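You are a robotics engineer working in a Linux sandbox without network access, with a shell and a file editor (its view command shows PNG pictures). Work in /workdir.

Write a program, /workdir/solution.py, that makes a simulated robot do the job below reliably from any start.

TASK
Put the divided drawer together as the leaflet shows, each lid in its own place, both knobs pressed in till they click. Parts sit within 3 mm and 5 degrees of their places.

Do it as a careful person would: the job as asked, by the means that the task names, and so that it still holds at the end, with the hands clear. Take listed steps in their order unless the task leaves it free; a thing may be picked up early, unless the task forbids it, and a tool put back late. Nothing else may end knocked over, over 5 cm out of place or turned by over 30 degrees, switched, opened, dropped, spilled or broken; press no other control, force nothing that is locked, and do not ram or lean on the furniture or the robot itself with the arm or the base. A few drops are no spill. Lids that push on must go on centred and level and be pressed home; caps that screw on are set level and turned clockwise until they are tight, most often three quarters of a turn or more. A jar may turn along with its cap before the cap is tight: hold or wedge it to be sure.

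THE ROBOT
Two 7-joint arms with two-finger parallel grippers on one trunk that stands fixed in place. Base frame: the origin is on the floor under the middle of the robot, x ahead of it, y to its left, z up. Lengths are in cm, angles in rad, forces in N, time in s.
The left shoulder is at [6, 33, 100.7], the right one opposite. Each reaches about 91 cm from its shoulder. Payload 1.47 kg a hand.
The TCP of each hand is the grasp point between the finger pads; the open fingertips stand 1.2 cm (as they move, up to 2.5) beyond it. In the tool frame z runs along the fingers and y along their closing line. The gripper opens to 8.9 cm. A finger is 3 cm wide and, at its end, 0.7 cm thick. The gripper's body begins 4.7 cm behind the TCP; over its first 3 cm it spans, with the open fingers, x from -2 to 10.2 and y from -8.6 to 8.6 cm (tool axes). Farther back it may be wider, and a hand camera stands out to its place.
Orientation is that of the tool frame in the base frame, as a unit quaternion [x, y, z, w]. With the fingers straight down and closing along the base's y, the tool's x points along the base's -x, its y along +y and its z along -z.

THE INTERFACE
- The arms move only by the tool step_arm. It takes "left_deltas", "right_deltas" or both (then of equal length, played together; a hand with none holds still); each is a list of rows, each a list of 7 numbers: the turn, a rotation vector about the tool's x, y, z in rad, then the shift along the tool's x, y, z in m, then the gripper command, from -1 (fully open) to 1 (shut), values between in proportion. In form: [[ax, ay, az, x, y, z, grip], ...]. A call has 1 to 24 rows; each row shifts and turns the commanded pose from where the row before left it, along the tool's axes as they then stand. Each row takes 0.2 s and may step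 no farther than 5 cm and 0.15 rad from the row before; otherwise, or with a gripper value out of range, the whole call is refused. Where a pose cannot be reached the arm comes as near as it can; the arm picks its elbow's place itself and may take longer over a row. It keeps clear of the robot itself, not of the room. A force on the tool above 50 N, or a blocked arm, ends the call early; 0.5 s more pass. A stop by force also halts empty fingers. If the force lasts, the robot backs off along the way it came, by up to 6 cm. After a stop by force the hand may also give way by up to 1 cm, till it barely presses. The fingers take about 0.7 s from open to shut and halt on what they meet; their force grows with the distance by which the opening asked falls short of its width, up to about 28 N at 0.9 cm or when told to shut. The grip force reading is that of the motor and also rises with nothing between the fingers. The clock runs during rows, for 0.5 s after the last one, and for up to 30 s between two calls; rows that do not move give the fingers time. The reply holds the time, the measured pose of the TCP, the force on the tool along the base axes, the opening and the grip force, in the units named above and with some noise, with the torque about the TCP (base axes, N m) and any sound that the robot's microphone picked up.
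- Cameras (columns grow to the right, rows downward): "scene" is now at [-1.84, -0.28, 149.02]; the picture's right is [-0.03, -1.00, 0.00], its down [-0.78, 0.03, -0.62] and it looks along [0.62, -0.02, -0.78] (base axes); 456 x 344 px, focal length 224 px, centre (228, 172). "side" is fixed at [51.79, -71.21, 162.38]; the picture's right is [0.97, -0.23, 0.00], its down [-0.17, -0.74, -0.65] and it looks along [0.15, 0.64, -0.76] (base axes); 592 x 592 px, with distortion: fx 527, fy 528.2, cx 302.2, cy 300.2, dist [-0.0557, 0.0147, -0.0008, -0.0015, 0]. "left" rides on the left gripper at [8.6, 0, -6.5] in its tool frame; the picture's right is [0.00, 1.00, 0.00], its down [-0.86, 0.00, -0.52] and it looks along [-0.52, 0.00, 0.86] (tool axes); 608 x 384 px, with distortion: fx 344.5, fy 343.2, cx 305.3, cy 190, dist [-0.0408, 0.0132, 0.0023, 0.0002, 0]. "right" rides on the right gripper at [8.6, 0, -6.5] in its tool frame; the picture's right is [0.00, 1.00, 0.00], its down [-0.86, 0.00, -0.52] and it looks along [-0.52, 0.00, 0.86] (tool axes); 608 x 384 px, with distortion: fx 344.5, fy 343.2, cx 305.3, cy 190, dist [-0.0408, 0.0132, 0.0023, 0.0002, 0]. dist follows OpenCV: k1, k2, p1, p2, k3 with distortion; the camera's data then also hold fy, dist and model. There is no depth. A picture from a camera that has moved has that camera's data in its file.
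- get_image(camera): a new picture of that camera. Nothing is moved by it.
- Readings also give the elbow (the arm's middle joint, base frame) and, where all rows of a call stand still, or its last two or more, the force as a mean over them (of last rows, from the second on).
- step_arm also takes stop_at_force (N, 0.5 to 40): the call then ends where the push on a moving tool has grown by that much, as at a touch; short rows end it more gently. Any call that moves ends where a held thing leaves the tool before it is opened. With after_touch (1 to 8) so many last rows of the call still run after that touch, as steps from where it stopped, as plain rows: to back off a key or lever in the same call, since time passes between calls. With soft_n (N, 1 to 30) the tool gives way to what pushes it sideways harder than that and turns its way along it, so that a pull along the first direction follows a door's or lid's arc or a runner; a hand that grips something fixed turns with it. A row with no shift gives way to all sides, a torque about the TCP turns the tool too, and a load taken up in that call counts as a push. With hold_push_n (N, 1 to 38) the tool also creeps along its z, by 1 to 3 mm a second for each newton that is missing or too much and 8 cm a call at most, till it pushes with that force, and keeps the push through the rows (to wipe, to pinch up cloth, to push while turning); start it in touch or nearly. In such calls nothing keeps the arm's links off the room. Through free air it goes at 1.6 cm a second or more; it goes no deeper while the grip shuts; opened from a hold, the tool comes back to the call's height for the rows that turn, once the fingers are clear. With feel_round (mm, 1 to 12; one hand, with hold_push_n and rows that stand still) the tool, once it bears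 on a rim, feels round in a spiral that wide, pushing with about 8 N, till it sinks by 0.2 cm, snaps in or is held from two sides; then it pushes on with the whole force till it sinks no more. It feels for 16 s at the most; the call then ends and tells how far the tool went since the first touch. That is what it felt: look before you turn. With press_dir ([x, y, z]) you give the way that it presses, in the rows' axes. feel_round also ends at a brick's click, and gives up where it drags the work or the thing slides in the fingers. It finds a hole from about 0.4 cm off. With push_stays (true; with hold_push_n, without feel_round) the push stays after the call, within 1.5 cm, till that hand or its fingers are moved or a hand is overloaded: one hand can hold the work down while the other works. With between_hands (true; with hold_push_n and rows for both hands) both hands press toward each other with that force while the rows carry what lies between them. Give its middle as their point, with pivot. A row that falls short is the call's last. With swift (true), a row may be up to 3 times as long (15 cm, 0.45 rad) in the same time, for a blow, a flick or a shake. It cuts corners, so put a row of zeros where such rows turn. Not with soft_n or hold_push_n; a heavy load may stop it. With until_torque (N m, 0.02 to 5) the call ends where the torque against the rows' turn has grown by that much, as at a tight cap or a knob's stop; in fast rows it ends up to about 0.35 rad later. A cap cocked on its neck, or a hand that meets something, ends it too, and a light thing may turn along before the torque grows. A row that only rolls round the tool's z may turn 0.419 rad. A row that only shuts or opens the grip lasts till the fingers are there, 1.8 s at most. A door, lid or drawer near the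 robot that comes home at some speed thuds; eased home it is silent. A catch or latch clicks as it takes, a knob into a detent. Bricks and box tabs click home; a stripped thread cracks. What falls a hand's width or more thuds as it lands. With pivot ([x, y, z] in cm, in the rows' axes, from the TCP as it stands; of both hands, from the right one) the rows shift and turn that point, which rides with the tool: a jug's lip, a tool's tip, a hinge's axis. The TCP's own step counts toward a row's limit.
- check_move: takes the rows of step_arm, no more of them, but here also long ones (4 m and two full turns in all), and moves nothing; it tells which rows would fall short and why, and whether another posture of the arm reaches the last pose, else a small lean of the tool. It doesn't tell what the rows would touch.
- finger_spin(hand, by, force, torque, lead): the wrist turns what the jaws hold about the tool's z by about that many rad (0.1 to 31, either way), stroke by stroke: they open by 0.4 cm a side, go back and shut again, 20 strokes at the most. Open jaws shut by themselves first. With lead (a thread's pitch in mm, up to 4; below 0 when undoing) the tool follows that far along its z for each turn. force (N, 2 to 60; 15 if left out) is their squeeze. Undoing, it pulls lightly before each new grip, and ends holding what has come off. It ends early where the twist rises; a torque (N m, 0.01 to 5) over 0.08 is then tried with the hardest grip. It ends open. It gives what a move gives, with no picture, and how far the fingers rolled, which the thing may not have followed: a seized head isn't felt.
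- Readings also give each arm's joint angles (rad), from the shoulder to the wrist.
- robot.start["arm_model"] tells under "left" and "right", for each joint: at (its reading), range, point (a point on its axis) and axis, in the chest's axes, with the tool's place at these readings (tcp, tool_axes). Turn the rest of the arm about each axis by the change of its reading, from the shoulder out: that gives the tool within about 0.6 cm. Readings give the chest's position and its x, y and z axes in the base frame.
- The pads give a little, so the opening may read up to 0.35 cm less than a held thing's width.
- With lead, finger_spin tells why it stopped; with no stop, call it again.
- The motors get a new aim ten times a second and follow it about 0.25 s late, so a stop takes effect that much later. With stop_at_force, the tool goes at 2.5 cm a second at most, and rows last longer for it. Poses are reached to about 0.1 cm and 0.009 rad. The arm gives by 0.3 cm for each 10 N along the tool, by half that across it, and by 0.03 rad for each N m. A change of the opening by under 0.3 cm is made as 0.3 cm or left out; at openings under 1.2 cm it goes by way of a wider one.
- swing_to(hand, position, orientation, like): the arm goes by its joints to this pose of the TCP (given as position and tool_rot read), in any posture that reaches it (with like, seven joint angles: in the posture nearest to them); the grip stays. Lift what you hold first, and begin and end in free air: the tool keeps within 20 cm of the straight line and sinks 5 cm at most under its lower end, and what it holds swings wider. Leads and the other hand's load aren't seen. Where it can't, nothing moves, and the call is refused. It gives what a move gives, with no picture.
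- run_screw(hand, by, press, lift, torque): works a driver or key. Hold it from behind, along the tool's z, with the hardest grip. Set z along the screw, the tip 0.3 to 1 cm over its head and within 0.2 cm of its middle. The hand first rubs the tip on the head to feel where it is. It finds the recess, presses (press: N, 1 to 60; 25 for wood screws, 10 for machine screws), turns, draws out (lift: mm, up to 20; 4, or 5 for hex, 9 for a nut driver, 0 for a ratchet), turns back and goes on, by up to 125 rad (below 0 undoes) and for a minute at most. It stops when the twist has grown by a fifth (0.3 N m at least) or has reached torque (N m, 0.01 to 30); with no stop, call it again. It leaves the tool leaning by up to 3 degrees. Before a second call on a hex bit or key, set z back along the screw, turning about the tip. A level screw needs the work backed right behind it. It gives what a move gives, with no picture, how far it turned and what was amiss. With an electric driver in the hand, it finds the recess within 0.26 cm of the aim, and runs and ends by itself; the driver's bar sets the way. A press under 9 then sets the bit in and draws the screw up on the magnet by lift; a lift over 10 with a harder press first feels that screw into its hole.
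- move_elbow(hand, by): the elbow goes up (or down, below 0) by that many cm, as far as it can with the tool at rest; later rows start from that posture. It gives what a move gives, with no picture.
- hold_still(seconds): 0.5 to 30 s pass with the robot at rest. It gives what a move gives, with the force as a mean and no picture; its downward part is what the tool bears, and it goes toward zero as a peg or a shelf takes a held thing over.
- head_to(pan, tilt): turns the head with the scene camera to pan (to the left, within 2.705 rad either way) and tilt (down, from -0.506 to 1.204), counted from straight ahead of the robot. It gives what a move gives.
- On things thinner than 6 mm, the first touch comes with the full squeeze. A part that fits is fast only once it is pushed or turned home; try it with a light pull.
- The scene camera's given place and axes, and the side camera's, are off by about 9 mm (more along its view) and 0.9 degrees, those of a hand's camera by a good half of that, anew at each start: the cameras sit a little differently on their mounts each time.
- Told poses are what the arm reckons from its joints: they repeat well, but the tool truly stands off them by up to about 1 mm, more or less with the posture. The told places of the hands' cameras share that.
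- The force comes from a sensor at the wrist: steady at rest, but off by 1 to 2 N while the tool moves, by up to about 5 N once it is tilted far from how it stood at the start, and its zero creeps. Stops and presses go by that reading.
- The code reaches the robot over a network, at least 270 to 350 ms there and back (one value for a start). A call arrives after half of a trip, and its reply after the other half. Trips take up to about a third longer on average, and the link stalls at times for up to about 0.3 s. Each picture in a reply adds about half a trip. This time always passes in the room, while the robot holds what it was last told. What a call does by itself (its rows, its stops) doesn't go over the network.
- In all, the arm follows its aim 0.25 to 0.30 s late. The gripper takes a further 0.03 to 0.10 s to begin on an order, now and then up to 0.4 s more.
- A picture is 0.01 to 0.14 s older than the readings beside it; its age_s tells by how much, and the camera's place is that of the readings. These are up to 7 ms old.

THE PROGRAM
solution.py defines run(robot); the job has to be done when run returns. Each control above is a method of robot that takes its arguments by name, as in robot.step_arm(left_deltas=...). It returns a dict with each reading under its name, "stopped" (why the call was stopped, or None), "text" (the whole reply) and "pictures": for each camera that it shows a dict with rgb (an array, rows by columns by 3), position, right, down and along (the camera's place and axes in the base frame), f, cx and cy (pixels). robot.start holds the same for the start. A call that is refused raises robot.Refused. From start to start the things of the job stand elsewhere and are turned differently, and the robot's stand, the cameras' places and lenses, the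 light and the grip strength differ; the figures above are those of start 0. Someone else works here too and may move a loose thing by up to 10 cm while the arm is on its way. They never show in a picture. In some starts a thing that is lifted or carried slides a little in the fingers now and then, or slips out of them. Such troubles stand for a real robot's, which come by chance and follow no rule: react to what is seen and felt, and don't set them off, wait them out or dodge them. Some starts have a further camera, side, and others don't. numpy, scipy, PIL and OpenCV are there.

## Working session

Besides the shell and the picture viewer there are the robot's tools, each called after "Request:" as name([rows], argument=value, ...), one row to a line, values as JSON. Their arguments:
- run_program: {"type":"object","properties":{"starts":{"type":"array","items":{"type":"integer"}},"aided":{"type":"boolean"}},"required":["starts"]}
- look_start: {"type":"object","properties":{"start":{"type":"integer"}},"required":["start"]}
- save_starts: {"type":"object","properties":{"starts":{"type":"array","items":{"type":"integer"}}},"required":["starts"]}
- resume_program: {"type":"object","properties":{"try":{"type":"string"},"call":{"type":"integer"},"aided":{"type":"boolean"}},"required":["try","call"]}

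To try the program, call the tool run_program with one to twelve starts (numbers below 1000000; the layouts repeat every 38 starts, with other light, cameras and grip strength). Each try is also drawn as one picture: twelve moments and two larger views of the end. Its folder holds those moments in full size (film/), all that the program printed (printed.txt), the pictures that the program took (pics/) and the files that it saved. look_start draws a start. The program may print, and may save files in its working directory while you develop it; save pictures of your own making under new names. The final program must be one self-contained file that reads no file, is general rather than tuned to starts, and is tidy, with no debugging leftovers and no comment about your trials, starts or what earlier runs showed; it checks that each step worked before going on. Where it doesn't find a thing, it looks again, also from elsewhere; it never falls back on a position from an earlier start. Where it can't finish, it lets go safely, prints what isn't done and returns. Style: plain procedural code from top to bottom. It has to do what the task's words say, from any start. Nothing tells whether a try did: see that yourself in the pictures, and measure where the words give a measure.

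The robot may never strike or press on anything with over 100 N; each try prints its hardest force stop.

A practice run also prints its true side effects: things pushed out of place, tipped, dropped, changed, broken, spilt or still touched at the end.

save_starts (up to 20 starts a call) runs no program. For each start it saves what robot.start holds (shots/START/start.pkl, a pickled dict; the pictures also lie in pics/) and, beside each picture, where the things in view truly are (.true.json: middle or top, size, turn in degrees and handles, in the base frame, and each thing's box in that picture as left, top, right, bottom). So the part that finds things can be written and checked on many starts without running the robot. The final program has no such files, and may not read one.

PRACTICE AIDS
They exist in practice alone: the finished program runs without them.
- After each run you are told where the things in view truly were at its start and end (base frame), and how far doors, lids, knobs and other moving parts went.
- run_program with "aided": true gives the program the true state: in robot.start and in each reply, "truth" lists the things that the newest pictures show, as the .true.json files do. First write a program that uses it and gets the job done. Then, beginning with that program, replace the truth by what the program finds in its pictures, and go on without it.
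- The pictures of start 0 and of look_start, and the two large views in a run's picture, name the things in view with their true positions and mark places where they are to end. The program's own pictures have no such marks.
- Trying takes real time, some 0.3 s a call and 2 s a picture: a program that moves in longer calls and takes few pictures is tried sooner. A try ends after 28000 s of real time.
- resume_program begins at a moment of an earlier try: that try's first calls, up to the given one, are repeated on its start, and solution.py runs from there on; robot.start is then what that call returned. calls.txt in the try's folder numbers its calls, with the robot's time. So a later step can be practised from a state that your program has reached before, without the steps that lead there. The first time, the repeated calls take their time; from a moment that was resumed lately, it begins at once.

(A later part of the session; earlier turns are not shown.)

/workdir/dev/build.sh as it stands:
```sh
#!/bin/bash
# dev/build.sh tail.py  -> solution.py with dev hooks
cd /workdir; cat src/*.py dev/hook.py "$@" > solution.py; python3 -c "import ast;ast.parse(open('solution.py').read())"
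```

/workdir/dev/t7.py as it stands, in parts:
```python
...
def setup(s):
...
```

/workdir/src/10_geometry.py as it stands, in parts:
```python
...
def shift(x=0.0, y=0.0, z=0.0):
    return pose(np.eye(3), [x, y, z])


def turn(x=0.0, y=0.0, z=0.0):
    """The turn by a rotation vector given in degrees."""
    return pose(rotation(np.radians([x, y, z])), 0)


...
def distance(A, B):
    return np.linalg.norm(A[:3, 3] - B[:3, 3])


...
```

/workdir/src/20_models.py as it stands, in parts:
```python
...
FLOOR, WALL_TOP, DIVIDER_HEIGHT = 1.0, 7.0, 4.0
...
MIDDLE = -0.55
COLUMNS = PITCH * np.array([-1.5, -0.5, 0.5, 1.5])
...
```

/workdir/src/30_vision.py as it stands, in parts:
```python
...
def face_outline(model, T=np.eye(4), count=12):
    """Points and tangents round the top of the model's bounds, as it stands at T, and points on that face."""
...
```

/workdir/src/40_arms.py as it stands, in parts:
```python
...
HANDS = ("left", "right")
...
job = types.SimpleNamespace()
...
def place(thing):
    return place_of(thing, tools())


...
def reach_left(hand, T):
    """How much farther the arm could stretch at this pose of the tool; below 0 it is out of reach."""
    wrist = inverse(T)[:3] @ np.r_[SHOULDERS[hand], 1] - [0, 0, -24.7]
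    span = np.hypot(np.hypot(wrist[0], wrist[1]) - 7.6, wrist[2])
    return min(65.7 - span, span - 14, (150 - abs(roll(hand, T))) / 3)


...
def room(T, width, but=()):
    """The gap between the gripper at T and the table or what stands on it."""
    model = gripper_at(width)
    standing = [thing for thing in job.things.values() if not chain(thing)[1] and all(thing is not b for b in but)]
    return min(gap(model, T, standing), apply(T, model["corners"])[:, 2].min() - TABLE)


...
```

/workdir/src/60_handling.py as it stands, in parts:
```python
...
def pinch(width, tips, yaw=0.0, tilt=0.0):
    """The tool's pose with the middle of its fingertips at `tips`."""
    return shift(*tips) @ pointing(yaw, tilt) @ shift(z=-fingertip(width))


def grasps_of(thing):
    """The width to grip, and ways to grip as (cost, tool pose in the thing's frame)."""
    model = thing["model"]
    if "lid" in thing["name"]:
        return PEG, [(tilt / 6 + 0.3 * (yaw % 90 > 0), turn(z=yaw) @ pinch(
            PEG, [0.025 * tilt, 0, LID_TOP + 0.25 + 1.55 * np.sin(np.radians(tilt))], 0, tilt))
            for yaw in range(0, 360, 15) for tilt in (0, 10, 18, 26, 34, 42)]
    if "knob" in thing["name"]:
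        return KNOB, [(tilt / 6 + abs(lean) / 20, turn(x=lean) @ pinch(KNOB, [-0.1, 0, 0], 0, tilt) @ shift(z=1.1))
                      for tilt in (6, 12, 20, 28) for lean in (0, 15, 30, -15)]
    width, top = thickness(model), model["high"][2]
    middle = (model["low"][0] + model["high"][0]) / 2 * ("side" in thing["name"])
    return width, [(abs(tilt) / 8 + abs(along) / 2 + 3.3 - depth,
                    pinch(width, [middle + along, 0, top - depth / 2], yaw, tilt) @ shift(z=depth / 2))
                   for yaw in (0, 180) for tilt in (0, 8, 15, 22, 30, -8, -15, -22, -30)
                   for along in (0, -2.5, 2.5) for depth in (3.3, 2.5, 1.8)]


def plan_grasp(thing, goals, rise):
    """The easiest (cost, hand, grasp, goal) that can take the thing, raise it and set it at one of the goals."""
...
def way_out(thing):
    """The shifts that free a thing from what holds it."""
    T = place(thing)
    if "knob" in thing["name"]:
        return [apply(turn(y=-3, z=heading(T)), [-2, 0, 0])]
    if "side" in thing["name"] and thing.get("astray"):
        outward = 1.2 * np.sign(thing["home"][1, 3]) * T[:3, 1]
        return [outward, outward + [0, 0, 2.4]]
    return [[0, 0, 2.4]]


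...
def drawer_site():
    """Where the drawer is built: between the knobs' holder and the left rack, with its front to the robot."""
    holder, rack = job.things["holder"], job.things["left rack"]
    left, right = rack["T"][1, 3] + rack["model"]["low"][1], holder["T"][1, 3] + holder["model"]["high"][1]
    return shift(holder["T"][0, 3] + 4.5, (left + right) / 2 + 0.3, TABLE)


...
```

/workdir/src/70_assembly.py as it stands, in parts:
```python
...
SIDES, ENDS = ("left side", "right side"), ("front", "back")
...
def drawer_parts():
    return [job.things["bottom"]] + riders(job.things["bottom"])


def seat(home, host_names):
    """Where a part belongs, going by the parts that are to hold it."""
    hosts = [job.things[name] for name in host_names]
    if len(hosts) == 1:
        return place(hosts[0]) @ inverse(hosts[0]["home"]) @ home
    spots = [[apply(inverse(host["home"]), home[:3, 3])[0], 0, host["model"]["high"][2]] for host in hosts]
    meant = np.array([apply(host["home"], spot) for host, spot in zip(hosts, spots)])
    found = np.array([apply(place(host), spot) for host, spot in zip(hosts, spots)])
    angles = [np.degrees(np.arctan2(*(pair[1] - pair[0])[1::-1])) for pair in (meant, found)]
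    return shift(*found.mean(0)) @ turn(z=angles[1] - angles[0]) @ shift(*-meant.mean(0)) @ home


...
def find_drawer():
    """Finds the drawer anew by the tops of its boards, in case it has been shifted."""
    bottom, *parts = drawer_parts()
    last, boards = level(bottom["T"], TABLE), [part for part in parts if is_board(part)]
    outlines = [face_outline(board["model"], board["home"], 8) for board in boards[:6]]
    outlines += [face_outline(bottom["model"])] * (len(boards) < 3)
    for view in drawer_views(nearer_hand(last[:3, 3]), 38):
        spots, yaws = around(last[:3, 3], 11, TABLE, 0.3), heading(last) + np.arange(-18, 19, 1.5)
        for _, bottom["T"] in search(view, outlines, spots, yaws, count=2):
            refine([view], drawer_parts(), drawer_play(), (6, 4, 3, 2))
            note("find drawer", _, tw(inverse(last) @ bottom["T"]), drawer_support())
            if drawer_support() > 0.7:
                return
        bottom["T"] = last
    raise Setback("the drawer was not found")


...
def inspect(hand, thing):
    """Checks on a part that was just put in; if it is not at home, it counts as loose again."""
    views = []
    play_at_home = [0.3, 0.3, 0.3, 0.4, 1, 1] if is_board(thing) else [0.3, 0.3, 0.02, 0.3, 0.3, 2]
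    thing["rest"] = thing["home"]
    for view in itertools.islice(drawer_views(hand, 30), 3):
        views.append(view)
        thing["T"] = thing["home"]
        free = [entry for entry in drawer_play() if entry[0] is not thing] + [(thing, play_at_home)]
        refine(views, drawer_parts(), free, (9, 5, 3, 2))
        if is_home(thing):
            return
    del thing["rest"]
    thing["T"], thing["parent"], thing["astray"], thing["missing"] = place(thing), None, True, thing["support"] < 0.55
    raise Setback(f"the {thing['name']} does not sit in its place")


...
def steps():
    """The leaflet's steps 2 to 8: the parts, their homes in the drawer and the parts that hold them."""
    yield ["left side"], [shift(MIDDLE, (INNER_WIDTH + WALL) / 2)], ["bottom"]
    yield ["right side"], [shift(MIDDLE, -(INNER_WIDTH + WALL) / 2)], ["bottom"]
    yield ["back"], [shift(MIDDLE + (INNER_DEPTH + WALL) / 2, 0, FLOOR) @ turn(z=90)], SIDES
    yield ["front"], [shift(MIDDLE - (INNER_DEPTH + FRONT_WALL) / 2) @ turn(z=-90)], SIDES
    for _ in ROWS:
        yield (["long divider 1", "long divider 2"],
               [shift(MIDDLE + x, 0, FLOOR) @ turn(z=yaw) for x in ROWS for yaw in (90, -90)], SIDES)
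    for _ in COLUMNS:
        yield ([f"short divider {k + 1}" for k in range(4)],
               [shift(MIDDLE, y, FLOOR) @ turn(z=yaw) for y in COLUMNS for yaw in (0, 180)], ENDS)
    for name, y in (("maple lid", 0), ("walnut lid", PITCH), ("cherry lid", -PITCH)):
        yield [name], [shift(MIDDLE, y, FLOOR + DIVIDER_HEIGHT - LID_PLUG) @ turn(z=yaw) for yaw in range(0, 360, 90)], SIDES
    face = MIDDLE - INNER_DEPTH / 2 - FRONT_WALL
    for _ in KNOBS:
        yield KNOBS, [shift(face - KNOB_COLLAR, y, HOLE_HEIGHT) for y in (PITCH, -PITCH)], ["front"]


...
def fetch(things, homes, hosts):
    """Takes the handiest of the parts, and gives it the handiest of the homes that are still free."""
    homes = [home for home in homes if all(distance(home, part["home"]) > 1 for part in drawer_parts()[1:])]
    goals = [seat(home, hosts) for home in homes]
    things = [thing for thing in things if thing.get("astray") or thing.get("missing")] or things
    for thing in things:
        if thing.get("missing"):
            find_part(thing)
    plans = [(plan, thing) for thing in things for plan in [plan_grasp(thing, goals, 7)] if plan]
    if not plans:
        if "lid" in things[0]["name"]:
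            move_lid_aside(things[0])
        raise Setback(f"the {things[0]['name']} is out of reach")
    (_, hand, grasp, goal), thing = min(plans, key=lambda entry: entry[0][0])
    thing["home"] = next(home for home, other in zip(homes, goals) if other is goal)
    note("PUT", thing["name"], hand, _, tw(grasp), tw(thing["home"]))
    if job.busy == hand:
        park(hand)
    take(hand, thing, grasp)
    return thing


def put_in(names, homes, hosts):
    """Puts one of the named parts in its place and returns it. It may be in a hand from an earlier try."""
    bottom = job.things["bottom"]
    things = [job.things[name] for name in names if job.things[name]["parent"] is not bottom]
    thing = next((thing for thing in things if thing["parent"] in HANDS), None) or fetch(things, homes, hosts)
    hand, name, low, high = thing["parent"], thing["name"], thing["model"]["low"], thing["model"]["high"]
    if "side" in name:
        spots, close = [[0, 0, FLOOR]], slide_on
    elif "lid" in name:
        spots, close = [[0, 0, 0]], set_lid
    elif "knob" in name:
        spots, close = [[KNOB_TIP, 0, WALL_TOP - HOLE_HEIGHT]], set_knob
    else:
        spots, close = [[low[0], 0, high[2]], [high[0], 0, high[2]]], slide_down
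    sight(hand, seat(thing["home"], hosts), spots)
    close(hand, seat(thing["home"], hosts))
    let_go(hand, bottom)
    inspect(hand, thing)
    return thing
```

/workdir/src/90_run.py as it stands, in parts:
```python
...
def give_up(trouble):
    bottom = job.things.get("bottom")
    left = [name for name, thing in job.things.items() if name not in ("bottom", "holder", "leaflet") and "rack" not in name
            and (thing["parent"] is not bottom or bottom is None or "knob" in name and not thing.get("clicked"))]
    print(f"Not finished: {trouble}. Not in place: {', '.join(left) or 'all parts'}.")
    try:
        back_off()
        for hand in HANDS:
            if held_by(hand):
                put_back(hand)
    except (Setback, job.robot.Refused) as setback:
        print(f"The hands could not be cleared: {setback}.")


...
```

```bash
cd /workdir && cat dev/t9.py dev/t7.py dev/off.py dev/vis.py dev/truth.py
```

```text
# offline: does every step have a plan in every layout?
exec(open('/workdir/dev/t7.py').read().split("if __name__")[0])
for s in map(int,sys.argv[1:]) if sys.argv[1:] else range(38):
    setup(s); site=drawer_site(); out=[]; t0=time.time()
    for name, y in zip(KNOBS, (2.6, -2.6)): add(name, shift(-1.94, y, 2.74) @ turn(y=-6), job.things["holder"])
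    take=lambda *a:None; travel=lambda *a,**k:None; touch=lambda *a,**k:True; let_go=lambda *a:None; find_again=lambda *a:None; park=lambda *a:None
    def note(*a):
        if a[0]=='aside': job.things[a[1]]['T']=from_twist(np.r_[a[3][:3],np.radians(a[3][3:])]); out.append(f"ASIDE{a[1][:3]}:{a[2][0]}c{a[4]:.1f}")
        if a[0]=='PUT': out.append(f"{a[1][:1]}{a[1].split()[-1][:1]}:{a[2][0]}{a[3]:.1f}")
    for lid in lids():
        if gap(lid["model"], lid["T"], [work_area()]) < 0.3: move_lid_aside(lid)
    B=job.things['bottom']; B['T']=site; B['home']=np.eye(4)
    for names,homes,hosts in steps():
        for k in range(2):
            try:
                t=fetch([job.things[n] for n in names if job.things[n]['parent'] is not B],homes,hosts); t['T'],t['parent']=t['home'],B; break
            except Setback as e: out.append('FAIL '+str(e))
    print(s,f'{time.time()-t0:.0f}s',' '.join(out),flush=True)
# offline: simulate the bottom planner on all layouts with true poses
exec(open('/workdir/dev/off.py').read())
sys.path.insert(0,'/workdir/dev')
from truth import *
LEAF=pickle.load(open('/workdir/dev/leaf.pkl','rb'))
def setup(s):
    T=truth(s); fr=[t for t in T if 'front' in t['name']][0]['centre']; tx,ty=fr[0]-47,fr[1]-47
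    job.things={}; set_hands({h:parking(h) for h in HANDS}); job.busy=None
    for h,c in (('left',(47,38)),('right',(50,-25.5))):
        half,slots=RACKS[h]; r=add(h+' rack',shift(c[0]+tx,c[1]+ty,74),model=rack_model([(y,thickness(model_for(k))) for k,y,_ in slots],half))
        for name,y,yaw in slots: add(name,shift(0,y,RACK_FLOOR)@turn(z=yaw),r)
    add('holder',shift(34+tx,-10.5+ty,74)); add('leaflet',LEAF[s])
    for t in T:
        if 'lid' in t['name']: add(t['name'],shift(*t['centre'][:2],74)@turn(z=t['yaw']))
        if 'bottom' in t['name']: add('bottom',shift(*t['centre'][:2],74)@turn(z=wrap(t['yaw']-90,180)))
if __name__=='__main__':
  for s in map(int,sys.argv[1:]) if sys.argv[1:] else range(38):
    setup(s); site=drawer_site(); out=[]; t0=time.time()
    take=lambda *a:None; travel=lambda *a,**k:None; touch=lambda *a,**k:True; let_go=lambda *a:None; find_again=lambda *a:None
    def note(*a):
        if a[0]=='aside': job.things[a[1]]['T']=from_twist(np.r_[a[3][:3],np.radians(a[3][3:])]); out.append(f"{a[1][:3]}:{a[2][0]}({a[3][0]-site[0,3]+38.5:.0f},{a[3][1]-site[1,3]+10.8:.0f})c{a[4]:.1f}")
        if a[0]=='stroke': out.append(f"{a[1][0]}{a[2][0]}({a[3][0]:.0f},{a[3][1]:.0f},{a[3][5]:.0f})")
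    def drag_bottom(h,*a): job.busy=h
    def push_bottom(h,*a): job.busy=h
    try: lay_bottom()
    except Setback as e: out.append('FAIL '+str(e))
    print(s,f'{time.time()-t0:.0f}s',' '.join(out))
import sys,glob,json,pickle,time
from PIL import Image
exec(open('/workdir/dev/vis.py').read())
exec(open('/workdir/dev/hook.py').read().replace("pickle.dump(dict(hand","(dict(hand"))
DEV['out']=sys.stdout
class R_: start={}; Refused=Exception
begin(R_())
def rundir(run): return glob.glob(f'/workdir/runs/{run}*')[0]
def views_in(run): return sorted(int(f.split('view')[-1][:-4]) for f in glob.glob(rundir(run)+'/view*.pkl'))
def set_hands(hands,op=None):
    r=dict(job.reading)
    for h,T in hands.items():
        r[h+'_position']=T[:3,3]; r[h+'_tool_rot']=Rotation.from_matrix(T[:3,:3]).as_quat(); r[h+'_gripper_width']=8.88
    if op: r[op[0]+'_gripper_width']=op[1]
    job.reading=r
def load_view(run,n,state=False):
    d=pickle.load(open(rundir(run)+f'/view{n:03d}.pkl','rb')); h=d['hand']
    f=[g[:-5] for g in sorted(glob.glob(rundir(run)+f'/pics/*_{h}.json')) if np.abs(np.array(json.load(open(g))['position'])-d['told'][:3,3]).max()<1e-3]
    f=f[min(len(f)-1,sum(1 for m in views_in(run) if m<n and len(f)>1 and np.abs(pickle.load(open(rundir(run)+f'/view{m:03d}.pkl','rb'))['told'][:3,3]-d['told'][:3,3]).max()<1e-3))]
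    pic=json.load(open(f+'.json')); pic['rgb']=np.array(Image.open(f+'.png').convert('RGB'))
    set_hands(d['hands'],(h,d['opening']))
    if state:
        job.things={}; job.mounts[h]['T']=d['mount']
        for name,(T,p) in d['things'].items():
            m=None
            if 'rack' in name:
                half,slots=RACKS[name.split()[0]]; m=rack_model([(y,thickness(model_for(k))) for k,y,_ in slots],half)
            add(name,T,p,m)
        for t in job.things.values():
            if t['parent'] and t['parent'] not in HANDS: t['parent']=job.things[t['parent']]
    v=make_view(pic,job.mounts[h],d['hands'],h,[body('fingers',gripper_at(d['opening'])['fingers'],np.eye(4),h)])
    v['hands']=d['hands']
    if state and 'error' in d: v['error']['T']=d['error']
    return v
def overlay(run,ns,cols=2,scale=1.2,out='/workdir/v/a.png'):
    ims=[]
    for n in ns:
        v=load_view(run,n,True); T=list(job.things.values()); im=draw(v,T,T,scale); cv2.putText(im,str(n),(4,16),0,.6,(255,255,0),2); ims.append(im)
    save(ims,cols,out)
import glob,pickle,time
for f in sorted(glob.glob('/workdir/src/*.py')): exec(compile(open(f).read(),f,'exec'))
np.set_printoptions(precision=3, suppress=True, linewidth=170)
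def tw(T): t=to_twist(T); return np.r_[t[:3],np.degrees(t[3:])]
def draw(view,targets,things,scale=2,crop=None,matches=None):
    im=cv2.resize(view['rgb'],None,fx=scale,fy=scale,interpolation=cv2.INTER_CUBIC)
    for e in match(view,targets,things,3):
        mis,_=match_rows(e,{}); ok=((np.abs(mis)<1.0)&(e['weights']>0.1)).any(1)
        px=project(view,apply(seen_place(view,e['thing']),e['thing']['model']['points'][e['index']]))
        for p,o in zip(px,ok): cv2.circle(im,tuple(int(x) for x in np.round(((p+0.5)*scale-0.5)*16)),14,(0,255,0) if o else (255,0,255),-1,cv2.LINE_AA,4)
    if crop: im=im[int(crop[1]*scale):int(crop[3]*scale),int(crop[0]*scale):int(crop[2]*scale)]
    return im
def save(ims,cols,out):
    h=max(i.shape[0] for i in ims);w=max(i.shape[1] for i in ims)
    W=np.zeros((h*((len(ims)+cols-1)//cols),w*cols,3),'u1')
    for k,i in enumerate(ims): W[h*(k//cols):h*(k//cols)+i.shape[0],w*(k%cols):w*(k%cols)+i.shape[1]]=i
    cv2.imwrite(out,W[:,:,::-1])
import json,glob,pickle
def truth(s):
    T=[]
    for f in sorted(glob.glob(f'/workdir/shots/{s}/pics/*.true.json')):
        for t in json.load(open(f))['things']:
            if not any(u['name']==t['name'] and u['centre']==t['centre'] for u in T): T.append(t)
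    return T
def start(s): return pickle.load(open(f'/workdir/shots/{s}/start.pkl','rb'))
```

```bash
cd /workdir && python3 - <<'E'
import re
p='src/60_handling.py'; s=open(p).read()
s=s.replace("for yaw in (0, 180) for tilt in (0, 8, 15, 22, 30, -8, -15, -22, -30)","for yaw in (0, 180) for tilt in (0, 8, 15, 22, 30, 37, 44, -8, -15, -22, -30)")
open(p,'w').write(s)
E
sed -i 's/out.append(f"{a\[1\]\[:1\]}{a\[1\].split()\[-1\]\[:1\]}:{a\[2\]\[0\]}{a\[3\]:.1f}")/out.append(f"{a[1][:1]}{a[1].split()[-1][:1]}:{a[2][0]}{a[3]:.1f}"+(f"[{a[5][1]:.0f}]" if "short" in a[1] else ""))/' dev/t9.py
python3 dev/t9.py 16 5 3 0 33 34 36 26 17
```

```text
16 11s ASIDEche:lc1.4 ls:l0.0 rs:r2.2 bb:l0.7 ff:l1.0 l1:l0.6 l2:l0.7 s1:r2.7[-8] s2:r3.9[-3] FAIL the short divider 3 is out of reach FAIL the short divider 3 is out of reach FAIL the short divider 3 is out of reach FAIL the short divider 3 is out of reach ml:r4.5 wl:r6.1 cl:l1.4 rk:l1.3 lk:r3.8
5 8s ls:l0.0 rs:r1.3 bb:l0.6 ff:l0.6 l1:l0.6 l2:l0.6 s2:r0.7[-8] s1:r2.9[-3] s3:r3.9[3] FAIL the short divider 4 is out of reach FAIL the short divider 4 is out of reach ml:r3.3 wl:l3.2 cl:l1.9 rk:l1.4 lk:r3.8
3 9s ASIDEche:lc0.3 ls:l0.0 rs:r0.4 bb:l0.7 ff:l0.6 l1:l0.6 l2:l0.6 s1:r0.3[-8] s2:r2.8[-3] s3:r4.4[3] FAIL the short divider 4 is out of reach FAIL the short divider 4 is out of reach ml:r3.1 wl:r4.7 cl:l0.3 rk:l1.3 lk:r3.9
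0 7s ls:l0.1 rs:r1.2 bb:l0.6 ff:l0.5 l1:l0.6 l2:l0.6 s1:r0.3[-8] s2:r0.8[-3] s3:r3.0[3] s4:r3.9[8] ml:r2.0 wl:r3.4 cl:r7.7 rk:r1.3 lk:r3.8
33 9s ASIDEche:lc0.5 ls:l0.0 rs:r0.4 bb:l0.7 ff:l0.6 l1:l0.6 l2:l0.6 s1:r0.3[-8] s2:r2.8[-3] s3:r4.4[3] FAIL the short divider 4 is out of reach FAIL the short divider 4 is out of reach ml:r3.2 wl:l0.3 cl:l0.3 rk:l1.3 lk:r3.9
34 8s ls:l0.0 rs:r0.4 bb:l0.7 ff:l0.6 l1:l0.6 l2:l0.6 s1:r0.3[-8] s2:r2.8[-3] s3:r4.4[3] FAIL the short divider 4 is out of reach FAIL the short divider 4 is out of reach ml:r3.2 wl:r4.9 cl:l0.2 rk:l1.3 lk:r3.9
36 8s ls:l0.0 rs:r1.3 bb:l0.6 ff:l0.6 l1:l0.6 l2:l0.6 s2:r0.7[-8] s1:r2.9[-3] s3:r3.9[3] FAIL the short divider 4 is out of reach FAIL the short divider 4 is out of reach ml:r3.9 wl:l2.7 cl:r2.0 rk:l1.4 lk:r3.8
26 7s ls:l0.0 rs:r0.3 bb:l0.6 ff:l0.6 l1:l0.6 l2:l0.6 s1:r0.4[-8] s2:r0.4[-3] s3:r3.1[3] s4:r5.9[8] ml:r2.0 wl:r3.4 cl:l0.2 rk:l1.4 lk:r3.9
17 8s ls:l0.1 rs:l0.3 bb:l0.6 ff:l0.6 l1:l0.6 l2:l0.6 s1:l0.3[-8] s2:r0.4[-3] s3:r0.9[3] s4:r4.1[8] ml:r0.3 wl:l0.4 cl:r0.3 rk:l1.4 lk:r4.0
```

```bash
cd /workdir && python3 - <<'E'
p='src/70_assembly.py'; s=open(p).read()
old=s[s.index("    for _ in COLUMNS:\n"):s.index("    for name, y in ((\"maple lid\", 0)")]
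new='''    for k, y in enumerate(COLUMNS[::-1]):
        yield [f"short divider {k + 1}"], [shift(MIDDLE, y, FLOOR) @ turn(z=yaw) for yaw in (0, 180)], ENDS
'''
s=s.replace(old,new); open(p,'w').write(s)
E
sed -i 's/f"\[{a\[5\]\[1\]:.0f}\]"/f"[t{np.degrees(np.arccos(-from_twist(np.r_[a[4][:3],np.radians(a[4][3:])])[2,2])):.0f}]"/' dev/t9.py
python3 dev/t9.py 16 5 3 0 33 34 36 26 17
```

```text
16 5s ASIDEche:lc1.4 ls:l0.0 rs:r2.2 bb:l0.7 ff:l1.0 l1:l0.6 l2:l0.7 FAIL the short divider 1 is out of reach FAIL the short divider 1 is out of reach FAIL the short divider 2 is out of reach FAIL the short divider 2 is out of reach s3:r3.9[t22] s4:r2.7[t8] ml:r4.5 wl:r6.1 cl:l1.4 rk:l1.3 lk:r3.8
5 4s ls:l0.0 rs:r1.3 bb:l0.6 ff:l0.6 l1:l0.6 l2:l0.6 FAIL the short divider 1 is out of reach FAIL the short divider 1 is out of reach s2:r3.9[t22] s3:r2.9[t8] s4:r0.7[t0] ml:r3.3 wl:l3.2 cl:l1.9 rk:l1.4 lk:r3.8
3 4s ASIDEche:lc0.3 ls:l0.0 rs:r0.4 bb:l0.7 ff:l0.6 l1:l0.6 l2:l0.6 s1:l3.9[t22] s2:r4.4[t22] s3:r2.8[t8] s4:r0.3[t0] ml:r3.1 wl:r4.7 cl:l0.3 rk:l1.3 lk:r3.9
0 3s ls:l0.1 rs:r1.2 bb:l0.6 ff:l0.5 l1:l0.6 l2:l0.6 s1:r3.9[t22] s2:r3.0[t8] s3:r0.8[t0] s4:r0.3[t0] ml:r2.0 wl:r3.4 cl:r7.7 rk:r1.3 lk:r3.8
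33 5s ASIDEche:lc0.5 ls:l0.0 rs:r0.4 bb:l0.7 ff:l0.6 l1:l0.6 l2:l0.6 s1:l3.9[t22] s2:r4.4[t22] s3:r2.8[t8] s4:r0.3[t0] ml:r3.2 wl:l0.3 cl:l0.3 rk:l1.3 lk:r3.9
34 3s ls:l0.0 rs:r0.4 bb:l0.7 ff:l0.6 l1:l0.6 l2:l0.6 s1:l3.9[t22] s2:r4.4[t22] s3:r2.8[t8] s4:r0.3[t0] ml:r3.2 wl:r4.9 cl:l0.2 rk:l1.3 lk:r3.9
36 3s ls:l0.0 rs:r1.3 bb:l0.6 ff:l0.6 l1:l0.6 l2:l0.6 FAIL the short divider 1 is out of reach FAIL the short divider 1 is out of reach s2:r3.9[t22] s3:r2.9[t8] s4:r0.7[t0] ml:r3.9 wl:l2.7 cl:r2.0 rk:l1.4 lk:r3.8
26 3s ls:l0.0 rs:r0.3 bb:l0.6 ff:l0.6 l1:l0.6 l2:l0.6 s1:l2.8[t8] s2:r3.1[t15] s3:r0.4[t0] s4:r0.4[t0] ml:r2.0 wl:r3.4 cl:l0.2 rk:l1.4 lk:r3.9
17 3s ls:l0.1 rs:l0.3 bb:l0.6 ff:l0.6 l1:l0.6 l2:l0.6 s1:l0.3[t0] s2:r0.9[t0] s3:r0.4[t0] s4:r0.4[t0] ml:r0.3 wl:l0.4 cl:r0.3 rk:l1.4 lk:r4.0
```

```bash
cd /workdir && cat > /tmp/a.py <<'E'
exec(open('/workdir/dev/t7.py').read().split("if __name__")[0])
for s in (16,5):
  setup(s); site=drawer_site(); B=job.things['bottom']; B['T']=site; B['home']=np.eye(4)
  for names,homes,hosts in itertools.islice(steps(),6):
    t=[job.things[n] for n in names if job.things[n]['parent'] is not B][0]
    t['home']=[h for h in homes if all(distance(h,p['home'])>1 for p in drawer_parts()[1:])][0]; t['T'],t['parent']=t['home'],B
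  for k,y in ((1,7.8),(2,2.6)):
    thing=job.things[f'short divider {k}']; here=place(thing); goal=site@shift(MIDDLE,y,FLOOR)
    for hand in HANDS:
      for tilt in (22,30,37,44,52):
        for along in (0,-2.5,-5):
          g=pinch(.6,[along,0,4-3.3/2],0,tilt)@shift(z=3.3/2)
          sp=[reach_left(hand, shift(z=z) @ T @ g) for T, z in ((here, 0), (here, 3), (goal, 0), (goal, 7))]
          if min(sp)>-3: print(s,k,hand,tilt,along,np.round(sp,1),round(room(here@g,2.2,[thing]),2),round(room(goal@g,1.4,[thing]),2))
E
python3 /tmp/a.py
```

```text
16 1 left 22 0 [-1.  -1.  25.  24.9] 0.41 -0.37
16 1 left 22 -2.5 [ 1.   1.  24.2 24.3] 0.41 -0.54
16 1 left 22 -5 [ 2.9  3.  21.7 21.9] -0.37 -1.05
16 1 left 30 0 [ 1.1  1.3 24.2 23.9] 0.32 -0.56
16 1 left 30 -2.5 [ 3.1  3.2 21.7 21.4] 0.32 -0.54
16 1 left 30 -5 [ 5.   5.2 19.3 18.9] -0.36 -1.66
16 1 left 37 0 [ 2.7  2.9 22.5 21.8] 0.15 -0.68
16 1 left 37 -2.5 [ 4.6  4.9 20.1 19.3] 0.18 -0.46
16 1 left 37 -5 [ 6.5  6.8 17.7 16.8] -0.37 -1.66
16 1 left 44 0 [ 3.9  4.3 21.5 20.2] -0.07 -1.06
16 1 left 44 -2.5 [ 5.9  6.2 19.1 17.7] -0.06 -0.94
16 1 left 44 -5 [ 7.7  8.1 16.8 15.2] -0.36 -1.44
16 1 left 52 0 [ 5.   5.4 21.1 19.1] -0.4 -1.15
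16 1 left 52 -2.5 [ 6.9  7.3 18.8 16.6] -0.42 -1.8
16 1 left 52 -5 [ 8.7  9.2 16.6 14.2] -0.37 -1.77
16 1 right 22 -5 [14.  14.1 -1.4 -1.6] -0.37 -1.05
16 1 right 30 0 [11.8 12.  -2.7 -2.7] 0.32 -0.56
16 1 right 30 -2.5 [14.1 14.3 -1.2 -1.2] 0.32 -0.54
16 1 right 30 -5 [16.4 16.6  0.2  0.2] -0.36 -1.66
16 1 right 37 0 [13.5 13.8 -1.4 -1.2] 0.15 -0.68
16 1 right 37 -2.5 [15.8 16.1 -0.   0.2] 0.18 -0.46
16 1 right 37 -5 [18.1 18.5  1.4  1.5] -0.37 -1.66
16 1 right 44 0 [14.8 15.2 -0.4 -0. ] -0.07 -1.06
16 1 right 44 -2.5 [17.  17.6  1.   1.3] -0.06 -0.94
16 1 right 44 -5 [19.3 19.8  2.3  2.6] -0.36 -1.44
16 1 right 52 0 [15.7 16.3  0.4  1. ] -0.4 -1.15
16 1 right 52 -2.5 [17.9 18.6  1.7  2.4] -0.42 -1.8
16 1 right 52 -5 [20.2 20.9  3.   3.6] -0.37 -1.77
16 2 left 22 -2.5 [-1.8 -1.8 25.  25.2] 0.41 -0.54
16 2 left 22 -5 [ 0.   0.1 22.5 22.7] -0.36 -1.05
16 2 left 30 0 [-1.7 -1.6 25.  24.7] 0.32 -0.56
16 2 left 30 -2.5 [ 0.2  0.3 22.5 22.3] 0.32 -0.54
16 2 left 30 -5 [ 2.1  2.2 20.1 19.8] -0.37 -1.63
16 2 left 37 0 [-0.1  0.1 23.3 22.6] 0.15 -0.68
16 2 left 37 -2.5 [ 1.7  1.9 20.9 20.2] 0.18 -0.46
16 2 left 37 -5 [ 3.6  3.8 18.6 17.7] -0.36 -1.64
16 2 left 44 0 [ 1.1  1.4 22.3 21. ] -0.07 -1.06
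16 2 left 44 -2.5 [ 2.9  3.3 19.9 18.6] -0.06 -0.94
16 2 left 44 -5 [ 4.7  5.1 17.6 16.1] -0.37 -1.44
16 2 left 52 0 [ 2.1  2.5 21.7 19.8] -0.4 -1.15
16 2 left 52 -2.5 [ 3.9  4.4 19.5 17.4] -0.42 -1.8
16 2 left 52 -5 [ 5.7  6.2 17.2 15. ] -0.36 -1.77
16 2 right 22 0 [10.8 10.8 -0.4 -0.6] 0.41 -0.37
16 2 right 22 -2.5 [13.2 13.2  1.2  1. ] 0.41 -0.54
16 2 right 22 -5 [15.5 15.6  2.8  2.5] -0.36 -1.05
16 2 right 30 0 [13.2 13.4  1.4  1.4] 0.32 -0.56
16 2 right 30 -2.5 [15.6 15.8  3.   3. ] 0.32 -0.54
16 2 right 30 -5 [18.  18.2  4.5  4.4] -0.37 -1.63
16 2 right 37 0 [14.9 15.3  2.7  2.9] 0.15 -0.68
16 2 right 37 -2.5 [17.3 17.7  4.2  4.4] 0.18 -0.46
16 2 right 37 -5 [19.6 20.   5.7  5.9] -0.36 -1.64
16 2 right 44 0 [16.2 16.7  3.8  4.2] -0.07 -1.06
16 2 right 44 -2.5 [18.5 19.1  5.2  5.7] -0.06 -0.94
16 2 right 44 -5 [20.8 21.4  6.6  7.1] -0.37 -1.44
16 2 right 52 0 [17.  17.7  4.6  5.3] -0.4 -1.15
16 2 right 52 -2.5 [19.3 20.1  6.1  6.8] -0.42 -1.8
16 2 right 52 -5 [21.6 22.4  7.4  8.1] -0.36 -1.77
5 1 left 22 -2.5 [-2.2 -2.1 24.9 25.1] 0.41 -0.54
5 1 left 22 -5 [-0.3 -0.3 22.5 22.7] -0.37 -1.05
5 1 left 30 0 [-2.  -1.9 24.9 24.7] 0.32 -0.56
5 1 left 30 -2.5 [-0.1  0.  22.5 22.2] 0.32 -0.54
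5 1 left 30 -5 [ 1.7  1.9 20.1 19.8] -0.37 -1.66
5 1 left 37 0 [-0.5 -0.3 23.3 22.6] 0.15 -0.68
5 1 left 37 -2.5 [ 1.4  1.6 20.9 20.1] 0.18 -0.46
5 1 left 37 -5 [ 3.2  3.4 18.5 17.7] -0.36 -1.66
5 1 left 44 0 [ 0.8  1.1 22.2 20.9] -0.07 -1.06
5 1 left 44 -2.5 [ 2.6  2.9 19.9 18.5] -0.06 -0.94
5 1 left 44 -5 [ 4.4  4.7 17.5 16.1] -0.37 -1.44
5 1 left 52 0 [ 1.8  2.2 21.7 19.8] -0.4 -1.15
5 1 left 52 -2.5 [ 3.6  4.  19.4 17.4] -0.42 -1.8
5 1 left 52 -5 [ 5.4  5.8 17.2 15. ] -0.37 -1.77
5 1 right 22 0 [10.9 11.  -0.5 -0.7] 0.41 -0.37
5 1 right 22 -2.5 [13.3 13.4  1.1  0.9] 0.41 -0.54
5 1 right 22 -5 [15.7 15.8  2.6  2.4] -0.37 -1.05
5 1 right 30 0 [13.4 13.6  1.3  1.3] 0.32 -0.56
5 1 right 30 -2.5 [15.7 16.   2.8  2.8] 0.32 -0.54
5 1 right 30 -5 [18.1 18.3  4.3  4.3] -0.37 -1.66
5 1 right 37 0 [15.1 15.4  2.6  2.8] 0.15 -0.68
5 1 right 37 -2.5 [17.4 17.8  4.1  4.3] 0.18 -0.46
5 1 right 37 -5 [19.8 20.2  5.5  5.7] -0.36 -1.66
5 1 right 44 0 [16.3 16.8  3.6  4. ] -0.07 -1.06
5 1 right 44 -2.5 [18.7 19.2  5.1  5.5] -0.06 -0.94
5 1 right 44 -5 [21.  21.6  6.5  6.9] -0.37 -1.44
5 1 right 52 0 [17.1 17.9  4.5  5.2] -0.4 -1.15
5 1 right 52 -2.5 [19.5 20.2  5.9  6.6] -0.42 -1.8
5 1 right 52 -5 [21.8 22.5  7.2  7.9] -0.37 -1.77
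5 2 left 30 -5 [-1.4 -1.3 21.5 21.3] -0.36 -1.63
5 2 left 37 -2.5 [-1.7 -1.5 22.3 21.6] 0.18 -0.46
5 2 left 37 -5 [ 0.   0.3 20.  19.2] -0.37 -1.64
5 2 left 44 0 [-2.3 -2.  23.5 22.3] -0.07 -1.06
5 2 left 44 -2.5 [-0.5 -0.2 21.2 20. ] -0.06 -0.94
5 2 left 44 -5 [ 1.2  1.5 18.9 17.6] -0.36 -1.44
5 2 left 52 0 [-1.3 -0.9 22.8 21.1] -0.4 -1.15
5 2 left 52 -2.5 [ 0.5  0.9 20.6 18.8] -0.42 -1.8
5 2 left 52 -5 [ 2.1  2.6 18.3 16.4] -0.36 -1.77
5 2 right 22 0 [12.  12.   3.3  3.1] 0.41 -0.37
5 2 right 22 -2.5 [14.4 14.5  5.   4.8] 0.41 -0.54
5 2 right 22 -5 [16.8 16.9  6.7  6.4] -0.36 -1.05
5 2 right 30 0 [14.4 14.7  5.2  5.2] 0.32 -0.56
5 2 right 30 -2.5 [16.9 17.1  6.9  6.9] 0.32 -0.54
5 2 right 30 -5 [19.3 19.5  8.4  8.4] -0.36 -1.63
5 2 right 37 0 [16.2 16.5  6.6  6.8] 0.15 -0.68
5 2 right 37 -2.5 [18.6 19.   8.2  8.4] 0.18 -0.46
5 2 right 37 -5 [21.  21.4  9.7  9.9] -0.37 -1.64
5 2 right 44 0 [17.4 17.9  7.7  8.1] -0.07 -1.06
5 2 right 44 -2.5 [19.8 20.4  9.2  9.7] -0.06 -0.94
5 2 right 44 -5 [22.1 22.8 10.7 11.2] -0.36 -1.44
5 2 right 52 0 [18.2 18.9  8.5  9.3] -0.4 -1.15
5 2 right 52 -2.5 [20.5 21.3 10.1 10.8] -0.42 -1.8
5 2 right 52 -5 [22.8 23.7 11.5 12.3] -0.36 -1.77
```

```bash
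cd /workdir && python3 - <<'E'
p='src/60_handling.py'; s=open(p).read()
s=s.replace("(0, 8, 15, 22, 30, 37, 44, -8, -15, -22, -30)","(0, 8, 15, 22, 30, -8, -15, -22, -30)")
s=s.replace('''    return [[0, 0, 2.4]]
''','''    return [[0, 0, 6.4 if thing.get("astray") else 2.4]]
''')
open(p,'w').write(s)
p='src/70_assembly.py'; s=open(p).read()
old=s[s.index("    for k, y in enumerate(COLUMNS[::-1]):\n"):s.index("    for name, y in ((\"maple lid\", 0)")]
new='''    columns = [[shift(MIDDLE, y, FLOOR) @ turn(z=yaw) for yaw in (0, 180)] for y in COLUMNS[::-1]]
    for k, homes in enumerate(columns):
        divider = job.things[f"short divider {k + 1}"]
        if not plan_grasp(divider, [seat(home, ENDS) for home in homes], 7):
            yield [divider["name"]], columns[-1], ENDS
            divider["astray"] = True
        yield [divider["name"]], homes, ENDS
'''
s=s.replace(old,new)
s=s.replace('''    """The leaflet's steps 2 to 8: the parts, their homes in the drawer and the parts that hold them."""
''','''    """The leaflet's steps 2 to 8: the parts, their homes in the drawer and the parts that hold them.

    A short divider that neither arm can carry all the way changes hands in the nearest column.
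    """
''')
s=s.replace('''    thing["T"], thing["parent"], thing["astray"], thing["missing"] = place(thing), None, True, thing["support"] < 0.55
''','''    thing["astray"], thing["missing"] = True, thing["support"] < 0.55
''')
s=s.replace('''def seat(home, host_names):''','''def is_placed(thing):
    return thing["parent"] is not None and thing["parent"] is job.things.get("bottom") and not thing.get("astray")


def seat(home, host_names):''')
s=s.replace('''    homes = [home for home in homes if all(distance(home, part["home"]) > 1 for part in drawer_parts()[1:])]
''','''    homes = [home for home in homes if all(distance(home, part["home"]) > 1 for part in drawer_parts() if is_placed(part))]
''')
s=s.replace('''    things = [job.things[name] for name in names if job.things[name]["parent"] is not bottom]
''','''    things = [job.things[name] for name in names if not is_placed(job.things[name])]
''')
s=s.replace('''    outlines = [face_outline(board["model"], board["home"], 8) for board in boards[:6]]''','''    outlines = [face_outline(board["model"], board["T"], 8) for board in boards[:6]]''')
open(p,'w').write(s)
p='src/90_run.py'; s=open(p).read()
s=s.replace('''    bottom = job.things.get("bottom")
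''','')
s=s.replace('''(thing["parent"] is not bottom or bottom is None or "knob" in name''','''(not is_placed(thing) or "knob" in name''')
open(p,'w').write(s)
E
sed -i "s/t=fetch(\[job.things\[n\] for n in names if job.things\[n\]\['parent'\] is not B\],homes,hosts); /t=fetch([job.things[n] for n in names if not is_placed(job.things[n])],homes,hosts); t['astray']=False; /" dev/t9.py
python3 dev/t9.py 16 5 3 0 & python3 dev/t7.py 30 8 0 16 12 > /tmp/t7.txt; wait; cat /tmp/t7.txt
```

```text
16 5s ASIDEche:lc1.4 ls:l0.0 rs:r2.2 bb:l0.7 ff:l1.0 l1:l0.6 l2:l0.7 s1:r2.7[t8] s1:l0.2[t0] s2:r2.7[t8] s2:l0.2[t0] s3:r3.9[t22] s4:r2.7[t8] ml:r4.5 wl:r6.1 cl:l1.4 rk:l1.3 lk:r3.8
5 4s ls:l0.0 rs:r1.3 bb:l0.6 ff:l0.6 l1:l0.6 l2:l0.6 s1:r1.2[t0] s1:l0.2[t0] s2:r3.9[t22] s3:r2.9[t8] s4:r0.7[t0] ml:r3.3 wl:l3.2 cl:l1.9 rk:l1.4 lk:r3.8
3 5s ASIDEche:lc0.3 ls:l0.0 rs:r0.4 bb:l0.7 ff:l0.6 l1:l0.6 l2:l0.6 s1:l3.9[t22] s2:r4.4[t22] s3:r2.8[t8] s4:r0.3[t0] ml:r3.1 wl:r4.7 cl:l0.3 rk:l1.3 lk:r3.9
0 4s ls:l0.1 rs:r1.2 bb:l0.6 ff:l0.5 l1:l0.6 l2:l0.6 s1:r3.9[t22] s2:r3.0[t8] s3:r0.8[t0] s4:r0.3[t0] ml:r2.0 wl:r3.4 cl:r7.7 rk:r1.3 lk:r3.8
30 6s map:l(36,53)c4.1 dl(3,3,-84) dl(5,3,-84) pl(6,-1,-74) dl(5,1,-74) pl(6,-1,-69) FAIL the bottom is hemmed in
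8 2s wal:r(37,-21)c0.1 dl(7,3,-89) pl(8,-3,-73) dl(9,-1,-73) pl(13,-9,-49) dr(11,-3,-49) pr(18,-8,-25) pr(26,-10,-1) dr(0,0,-1)
0 1s pl(15,-6,-39) dl(7,-3,-39) pr(15,-7,-15) dl(11,-3,-15) pl(16,-4,0) dl(0,0,0)
16 1s che:l(37,-21)c1.4 dl(11,-3,-13) pl(16,-4,0) dl(0,0,0)
12 1s dl(11,3,-84) pl(14,-5,-60) pl(10,-1,-44) pl(18,-5,-20) dl(11,-5,-20) pl(18,-6,0) dl(0,0,0)
```

```bash
cd /workdir && dev/build.sh dev/r0.py && cat dev/r0.py
```

```text
(no output)
```

Request:
run_program(starts=[38,50,54])

```text
start 38: the program ran to its end; ended at 1672 s after 726 calls; force stops 0; side effects: none; picture: runs/023_start38/film.png
truly, at the start (base frame, cm): drawer bottom middle [73.4, 11.0, 74.5], turned 27.0 degrees; left drawer side middle [72.7, 28.5, 78.1], turned -90.0 degrees; right drawer side middle [75.7, -16.5, 78.1], turned -90.0 degrees; drawer back middle [72.0, 42.0, 77.6], turned 0.0 degrees; oak drawer front middle [72.0, 47.0, 78.1], turned 0.0 degrees; long divider middle [72.0, 37.5, 76.6], turned 0.0 degrees; long divider middle [72.0, 33.0, 76.6], turned 0.0 degrees; short divider middle [75.0, -21.0, 76.6], turned 0.0 degrees; short divider middle [75.0, -25.5, 76.6], turned 0.0 degrees; short divider middle [75.0, -30.0, 76.6], turned 0.0 degrees; short divider middle [75.0, -34.5, 76.6], turned 0.0 degrees; walnut lid middle [58.2, -42.0, 75.3], turned 77.0 degrees; maple lid middle [61.2, -33.3, 75.3], turned 172.0 degrees; cherry lid middle [88.2, -10.6, 75.3], turned 14.0 degrees; walnut knob middle [58.1, -7.9, 76.9], turned -90.0 degrees; walnut knob middle [58.1, -13.1, 76.9], turned -90.0 degrees
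truly, at the end (base frame, cm): drawer bottom middle [63.5, 10.3, 74.5], turned 89.0 degrees; left drawer side middle [62.4, 23.6, 77.5], turned -90.0 degrees; right drawer side middle [63.3, -2.9, 77.5], turned -90.0 degrees; drawer back middle [70.2, 10.3, 78.0], turned -88.0 degrees; oak drawer front middle [53.7, 10.4, 77.5], turned -88.0 degrees; long divider middle [64.8, 10.3, 77.0], turned -88.0 degrees; long divider middle [59.6, 10.3, 77.0], turned -88.0 degrees; short divider middle [61.9, 18.1, 77.0], turned 0.0 degrees; short divider middle [74.9, -25.5, 76.6], turned 0.0 degrees; short divider middle [75.0, -30.0, 76.6], turned 0.0 degrees; short divider middle [75.0, -34.5, 76.6], turned 0.0 degrees; walnut lid middle [58.2, -42.0, 75.3], turned 77.0 degrees; maple lid middle [61.2, -33.3, 75.3], turned 172.0 degrees; cherry lid middle [88.2, -10.6, 75.3], turned 14.0 degrees; walnut knob middle [58.1, -7.9, 76.9], turned -90.0 degrees; walnut knob middle [58.1, -13.1, 76.9], turned -90.0 degrees
Not finished: the short divider 2 keeps sliding in the fingers. Not in place: short divider 2, short divider 3, short divider 4, left knob, right knob, walnut lid, maple lid, cherry lid.

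start 50: the program ran to its end; ended at 1533 s after 689 calls; force stops 0; side effects: none; picture: runs/023_start50/film.png
truly, at the start (base frame, cm): drawer bottom middle [54.3, 15.6, 74.5], turned 6.0 degrees; left drawer side middle [47.7, 28.5, 78.1], turned -90.0 degrees; right drawer side middle [50.7, -16.5, 78.1], turned -90.0 degrees; drawer back middle [47.0, 42.0, 77.6], turned 0.0 degrees; oak drawer front middle [47.0, 47.0, 78.1], turned 0.0 degrees; long divider middle [47.0, 37.5, 76.6], turned 0.0 degrees; long divider middle [47.0, 33.0, 76.6], turned 0.0 degrees; short divider middle [50.0, -21.0, 76.6], turned 0.0 degrees; short divider middle [50.0, -25.5, 76.6], turned 0.0 degrees; short divider middle [50.0, -30.0, 76.6], turned 0.0 degrees; short divider middle [50.0, -34.5, 76.6], turned 0.0 degrees; walnut lid middle [35.5, -25.6, 75.3], turned 115.0 degrees; maple lid middle [35.7, -39.1, 75.3], turned 173.0 degrees; cherry lid middle [45.9, -47.2, 75.3], turned 149.0 degrees; walnut knob middle [33.1, -7.9, 76.9], turned -90.0 degrees; walnut knob middle [33.1, -13.1, 76.9], turned -90.0 degrees
truly, at the end (base frame, cm): drawer bottom middle [39.1, 11.4, 74.5], turned 90.0 degrees; left drawer side middle [39.4, 24.7, 77.5], turned -90.0 degrees; right drawer side middle [39.4, -1.8, 77.5], turned -90.0 degrees; drawer back middle [46.8, 11.4, 78.0], turned -90.0 degrees; oak drawer front middle [30.2, 11.4, 77.5], turned -90.0 degrees; long divider middle [41.3, 11.4, 77.0], turned -90.0 degrees; long divider middle [36.1, 11.4, 77.0], turned -90.0 degrees; short divider middle [38.7, 19.2, 77.0], turned 0.0 degrees; short divider middle [38.7, 14.0, 77.0], turned 0.0 degrees; short divider middle [38.7,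 8.8, 77.0], turned 0.0 degrees; short divider middle [38.7, 3.6, 77.0], turned 0.0 degrees; walnut lid middle [38.7, 16.7, 79.6], turned -180.0 degrees; maple lid middle [38.8, 11.5, 79.6], turned -90.0 degrees; cherry lid middle [38.7, 6.3, 79.6], turned -90.0 degrees; walnut knob middle [28.5, 16.6, 77.8], turned -90.0 degrees; walnut knob middle [28.5, 6.2, 77.8], turned -90.0 degrees
The drawer is put together.

start 54: the program ran to its end; ended at 1040 s after 481 calls; force stops 0; side effects: drawer short2 is still touched; picture: runs/023_start54/film.png
truly, at the start (base frame, cm): drawer bottom middle [74.9, 14.1, 74.5], turned -103.0 degrees; left drawer side middle [72.7, 38.5, 78.1], turned -90.0 degrees; right drawer side middle [75.7, -6.5, 78.1], turned -90.0 degrees; drawer back middle [72.0, 52.0, 77.6], turned 0.0 degrees; oak drawer front middle [72.0, 57.0, 78.1], turned 0.0 degrees; long divider middle [72.0, 47.5, 76.6], turned 0.0 degrees; long divider middle [72.0, 43.0, 76.6], turned 0.0 degrees; short divider middle [75.0, -11.0, 76.6], turned 0.0 degrees; short divider middle [75.0, -15.5, 76.6], turned 0.0 degrees; short divider middle [75.0, -20.0, 76.6], turned 0.0 degrees; short divider middle [75.0, -24.5, 76.6], turned 0.0 degrees; walnut lid middle [64.7, -33.4, 75.3], turned 112.0 degrees; maple lid middle [78.6, -37.5, 75.3], turned 55.0 degrees; cherry lid middle [59.3, 28.0, 75.3], turned -178.0 degrees; walnut knob middle [58.1, 2.1, 76.9], turned -90.0 degrees; walnut knob middle [58.1, -3.1, 76.9], turned -90.0 degrees
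truly, at the end (base frame, cm): drawer bottom middle [64.9, 20.3, 74.5], turned -89.0 degrees; left drawer side middle [64.8, 33.5, 77.5], turned -89.0 degrees; right drawer side middle [65.4, 7.0, 77.5], turned -89.0 degrees; drawer back middle [72.4, 20.4, 78.0], turned -89.0 degrees; oak drawer front middle [55.9, 20.1, 77.5], turned -89.0 degrees; long divider middle [67.0, 20.3, 77.0], turned -89.0 degrees; long divider middle [61.8, 20.2, 77.0], turned -89.0 degrees; short divider middle [64.3, 28.0, 77.0], turned 1.0 degrees; short divider middle [64.6, 5.6, 88.0], turned 1.0 degrees; short divider middle [75.0, -20.0, 76.6], turned 0.0 degrees; short divider middle [75.0, -24.5, 76.6], turned 0.0 degrees; walnut lid middle [64.7, -33.4, 75.3], turned 112.0 degrees; maple lid middle [78.6, -37.5, 75.3], turned 55.0 degrees; cherry lid middle [60.7, -11.2, 75.3], turned 176.0 degrees; walnut knob middle [58.1, 2.1, 76.9], turned -90.0 degrees; walnut knob middle [58.1, -3.1, 76.9], turned -90.0 degrees
Not finished: the right arm does not get there. Not in place: short divider 2, short divider 3, short divider 4, left knob, right knob, walnut lid, maple lid, cherry lid.
The hands could not be cleared: the right arm does not get there.
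```

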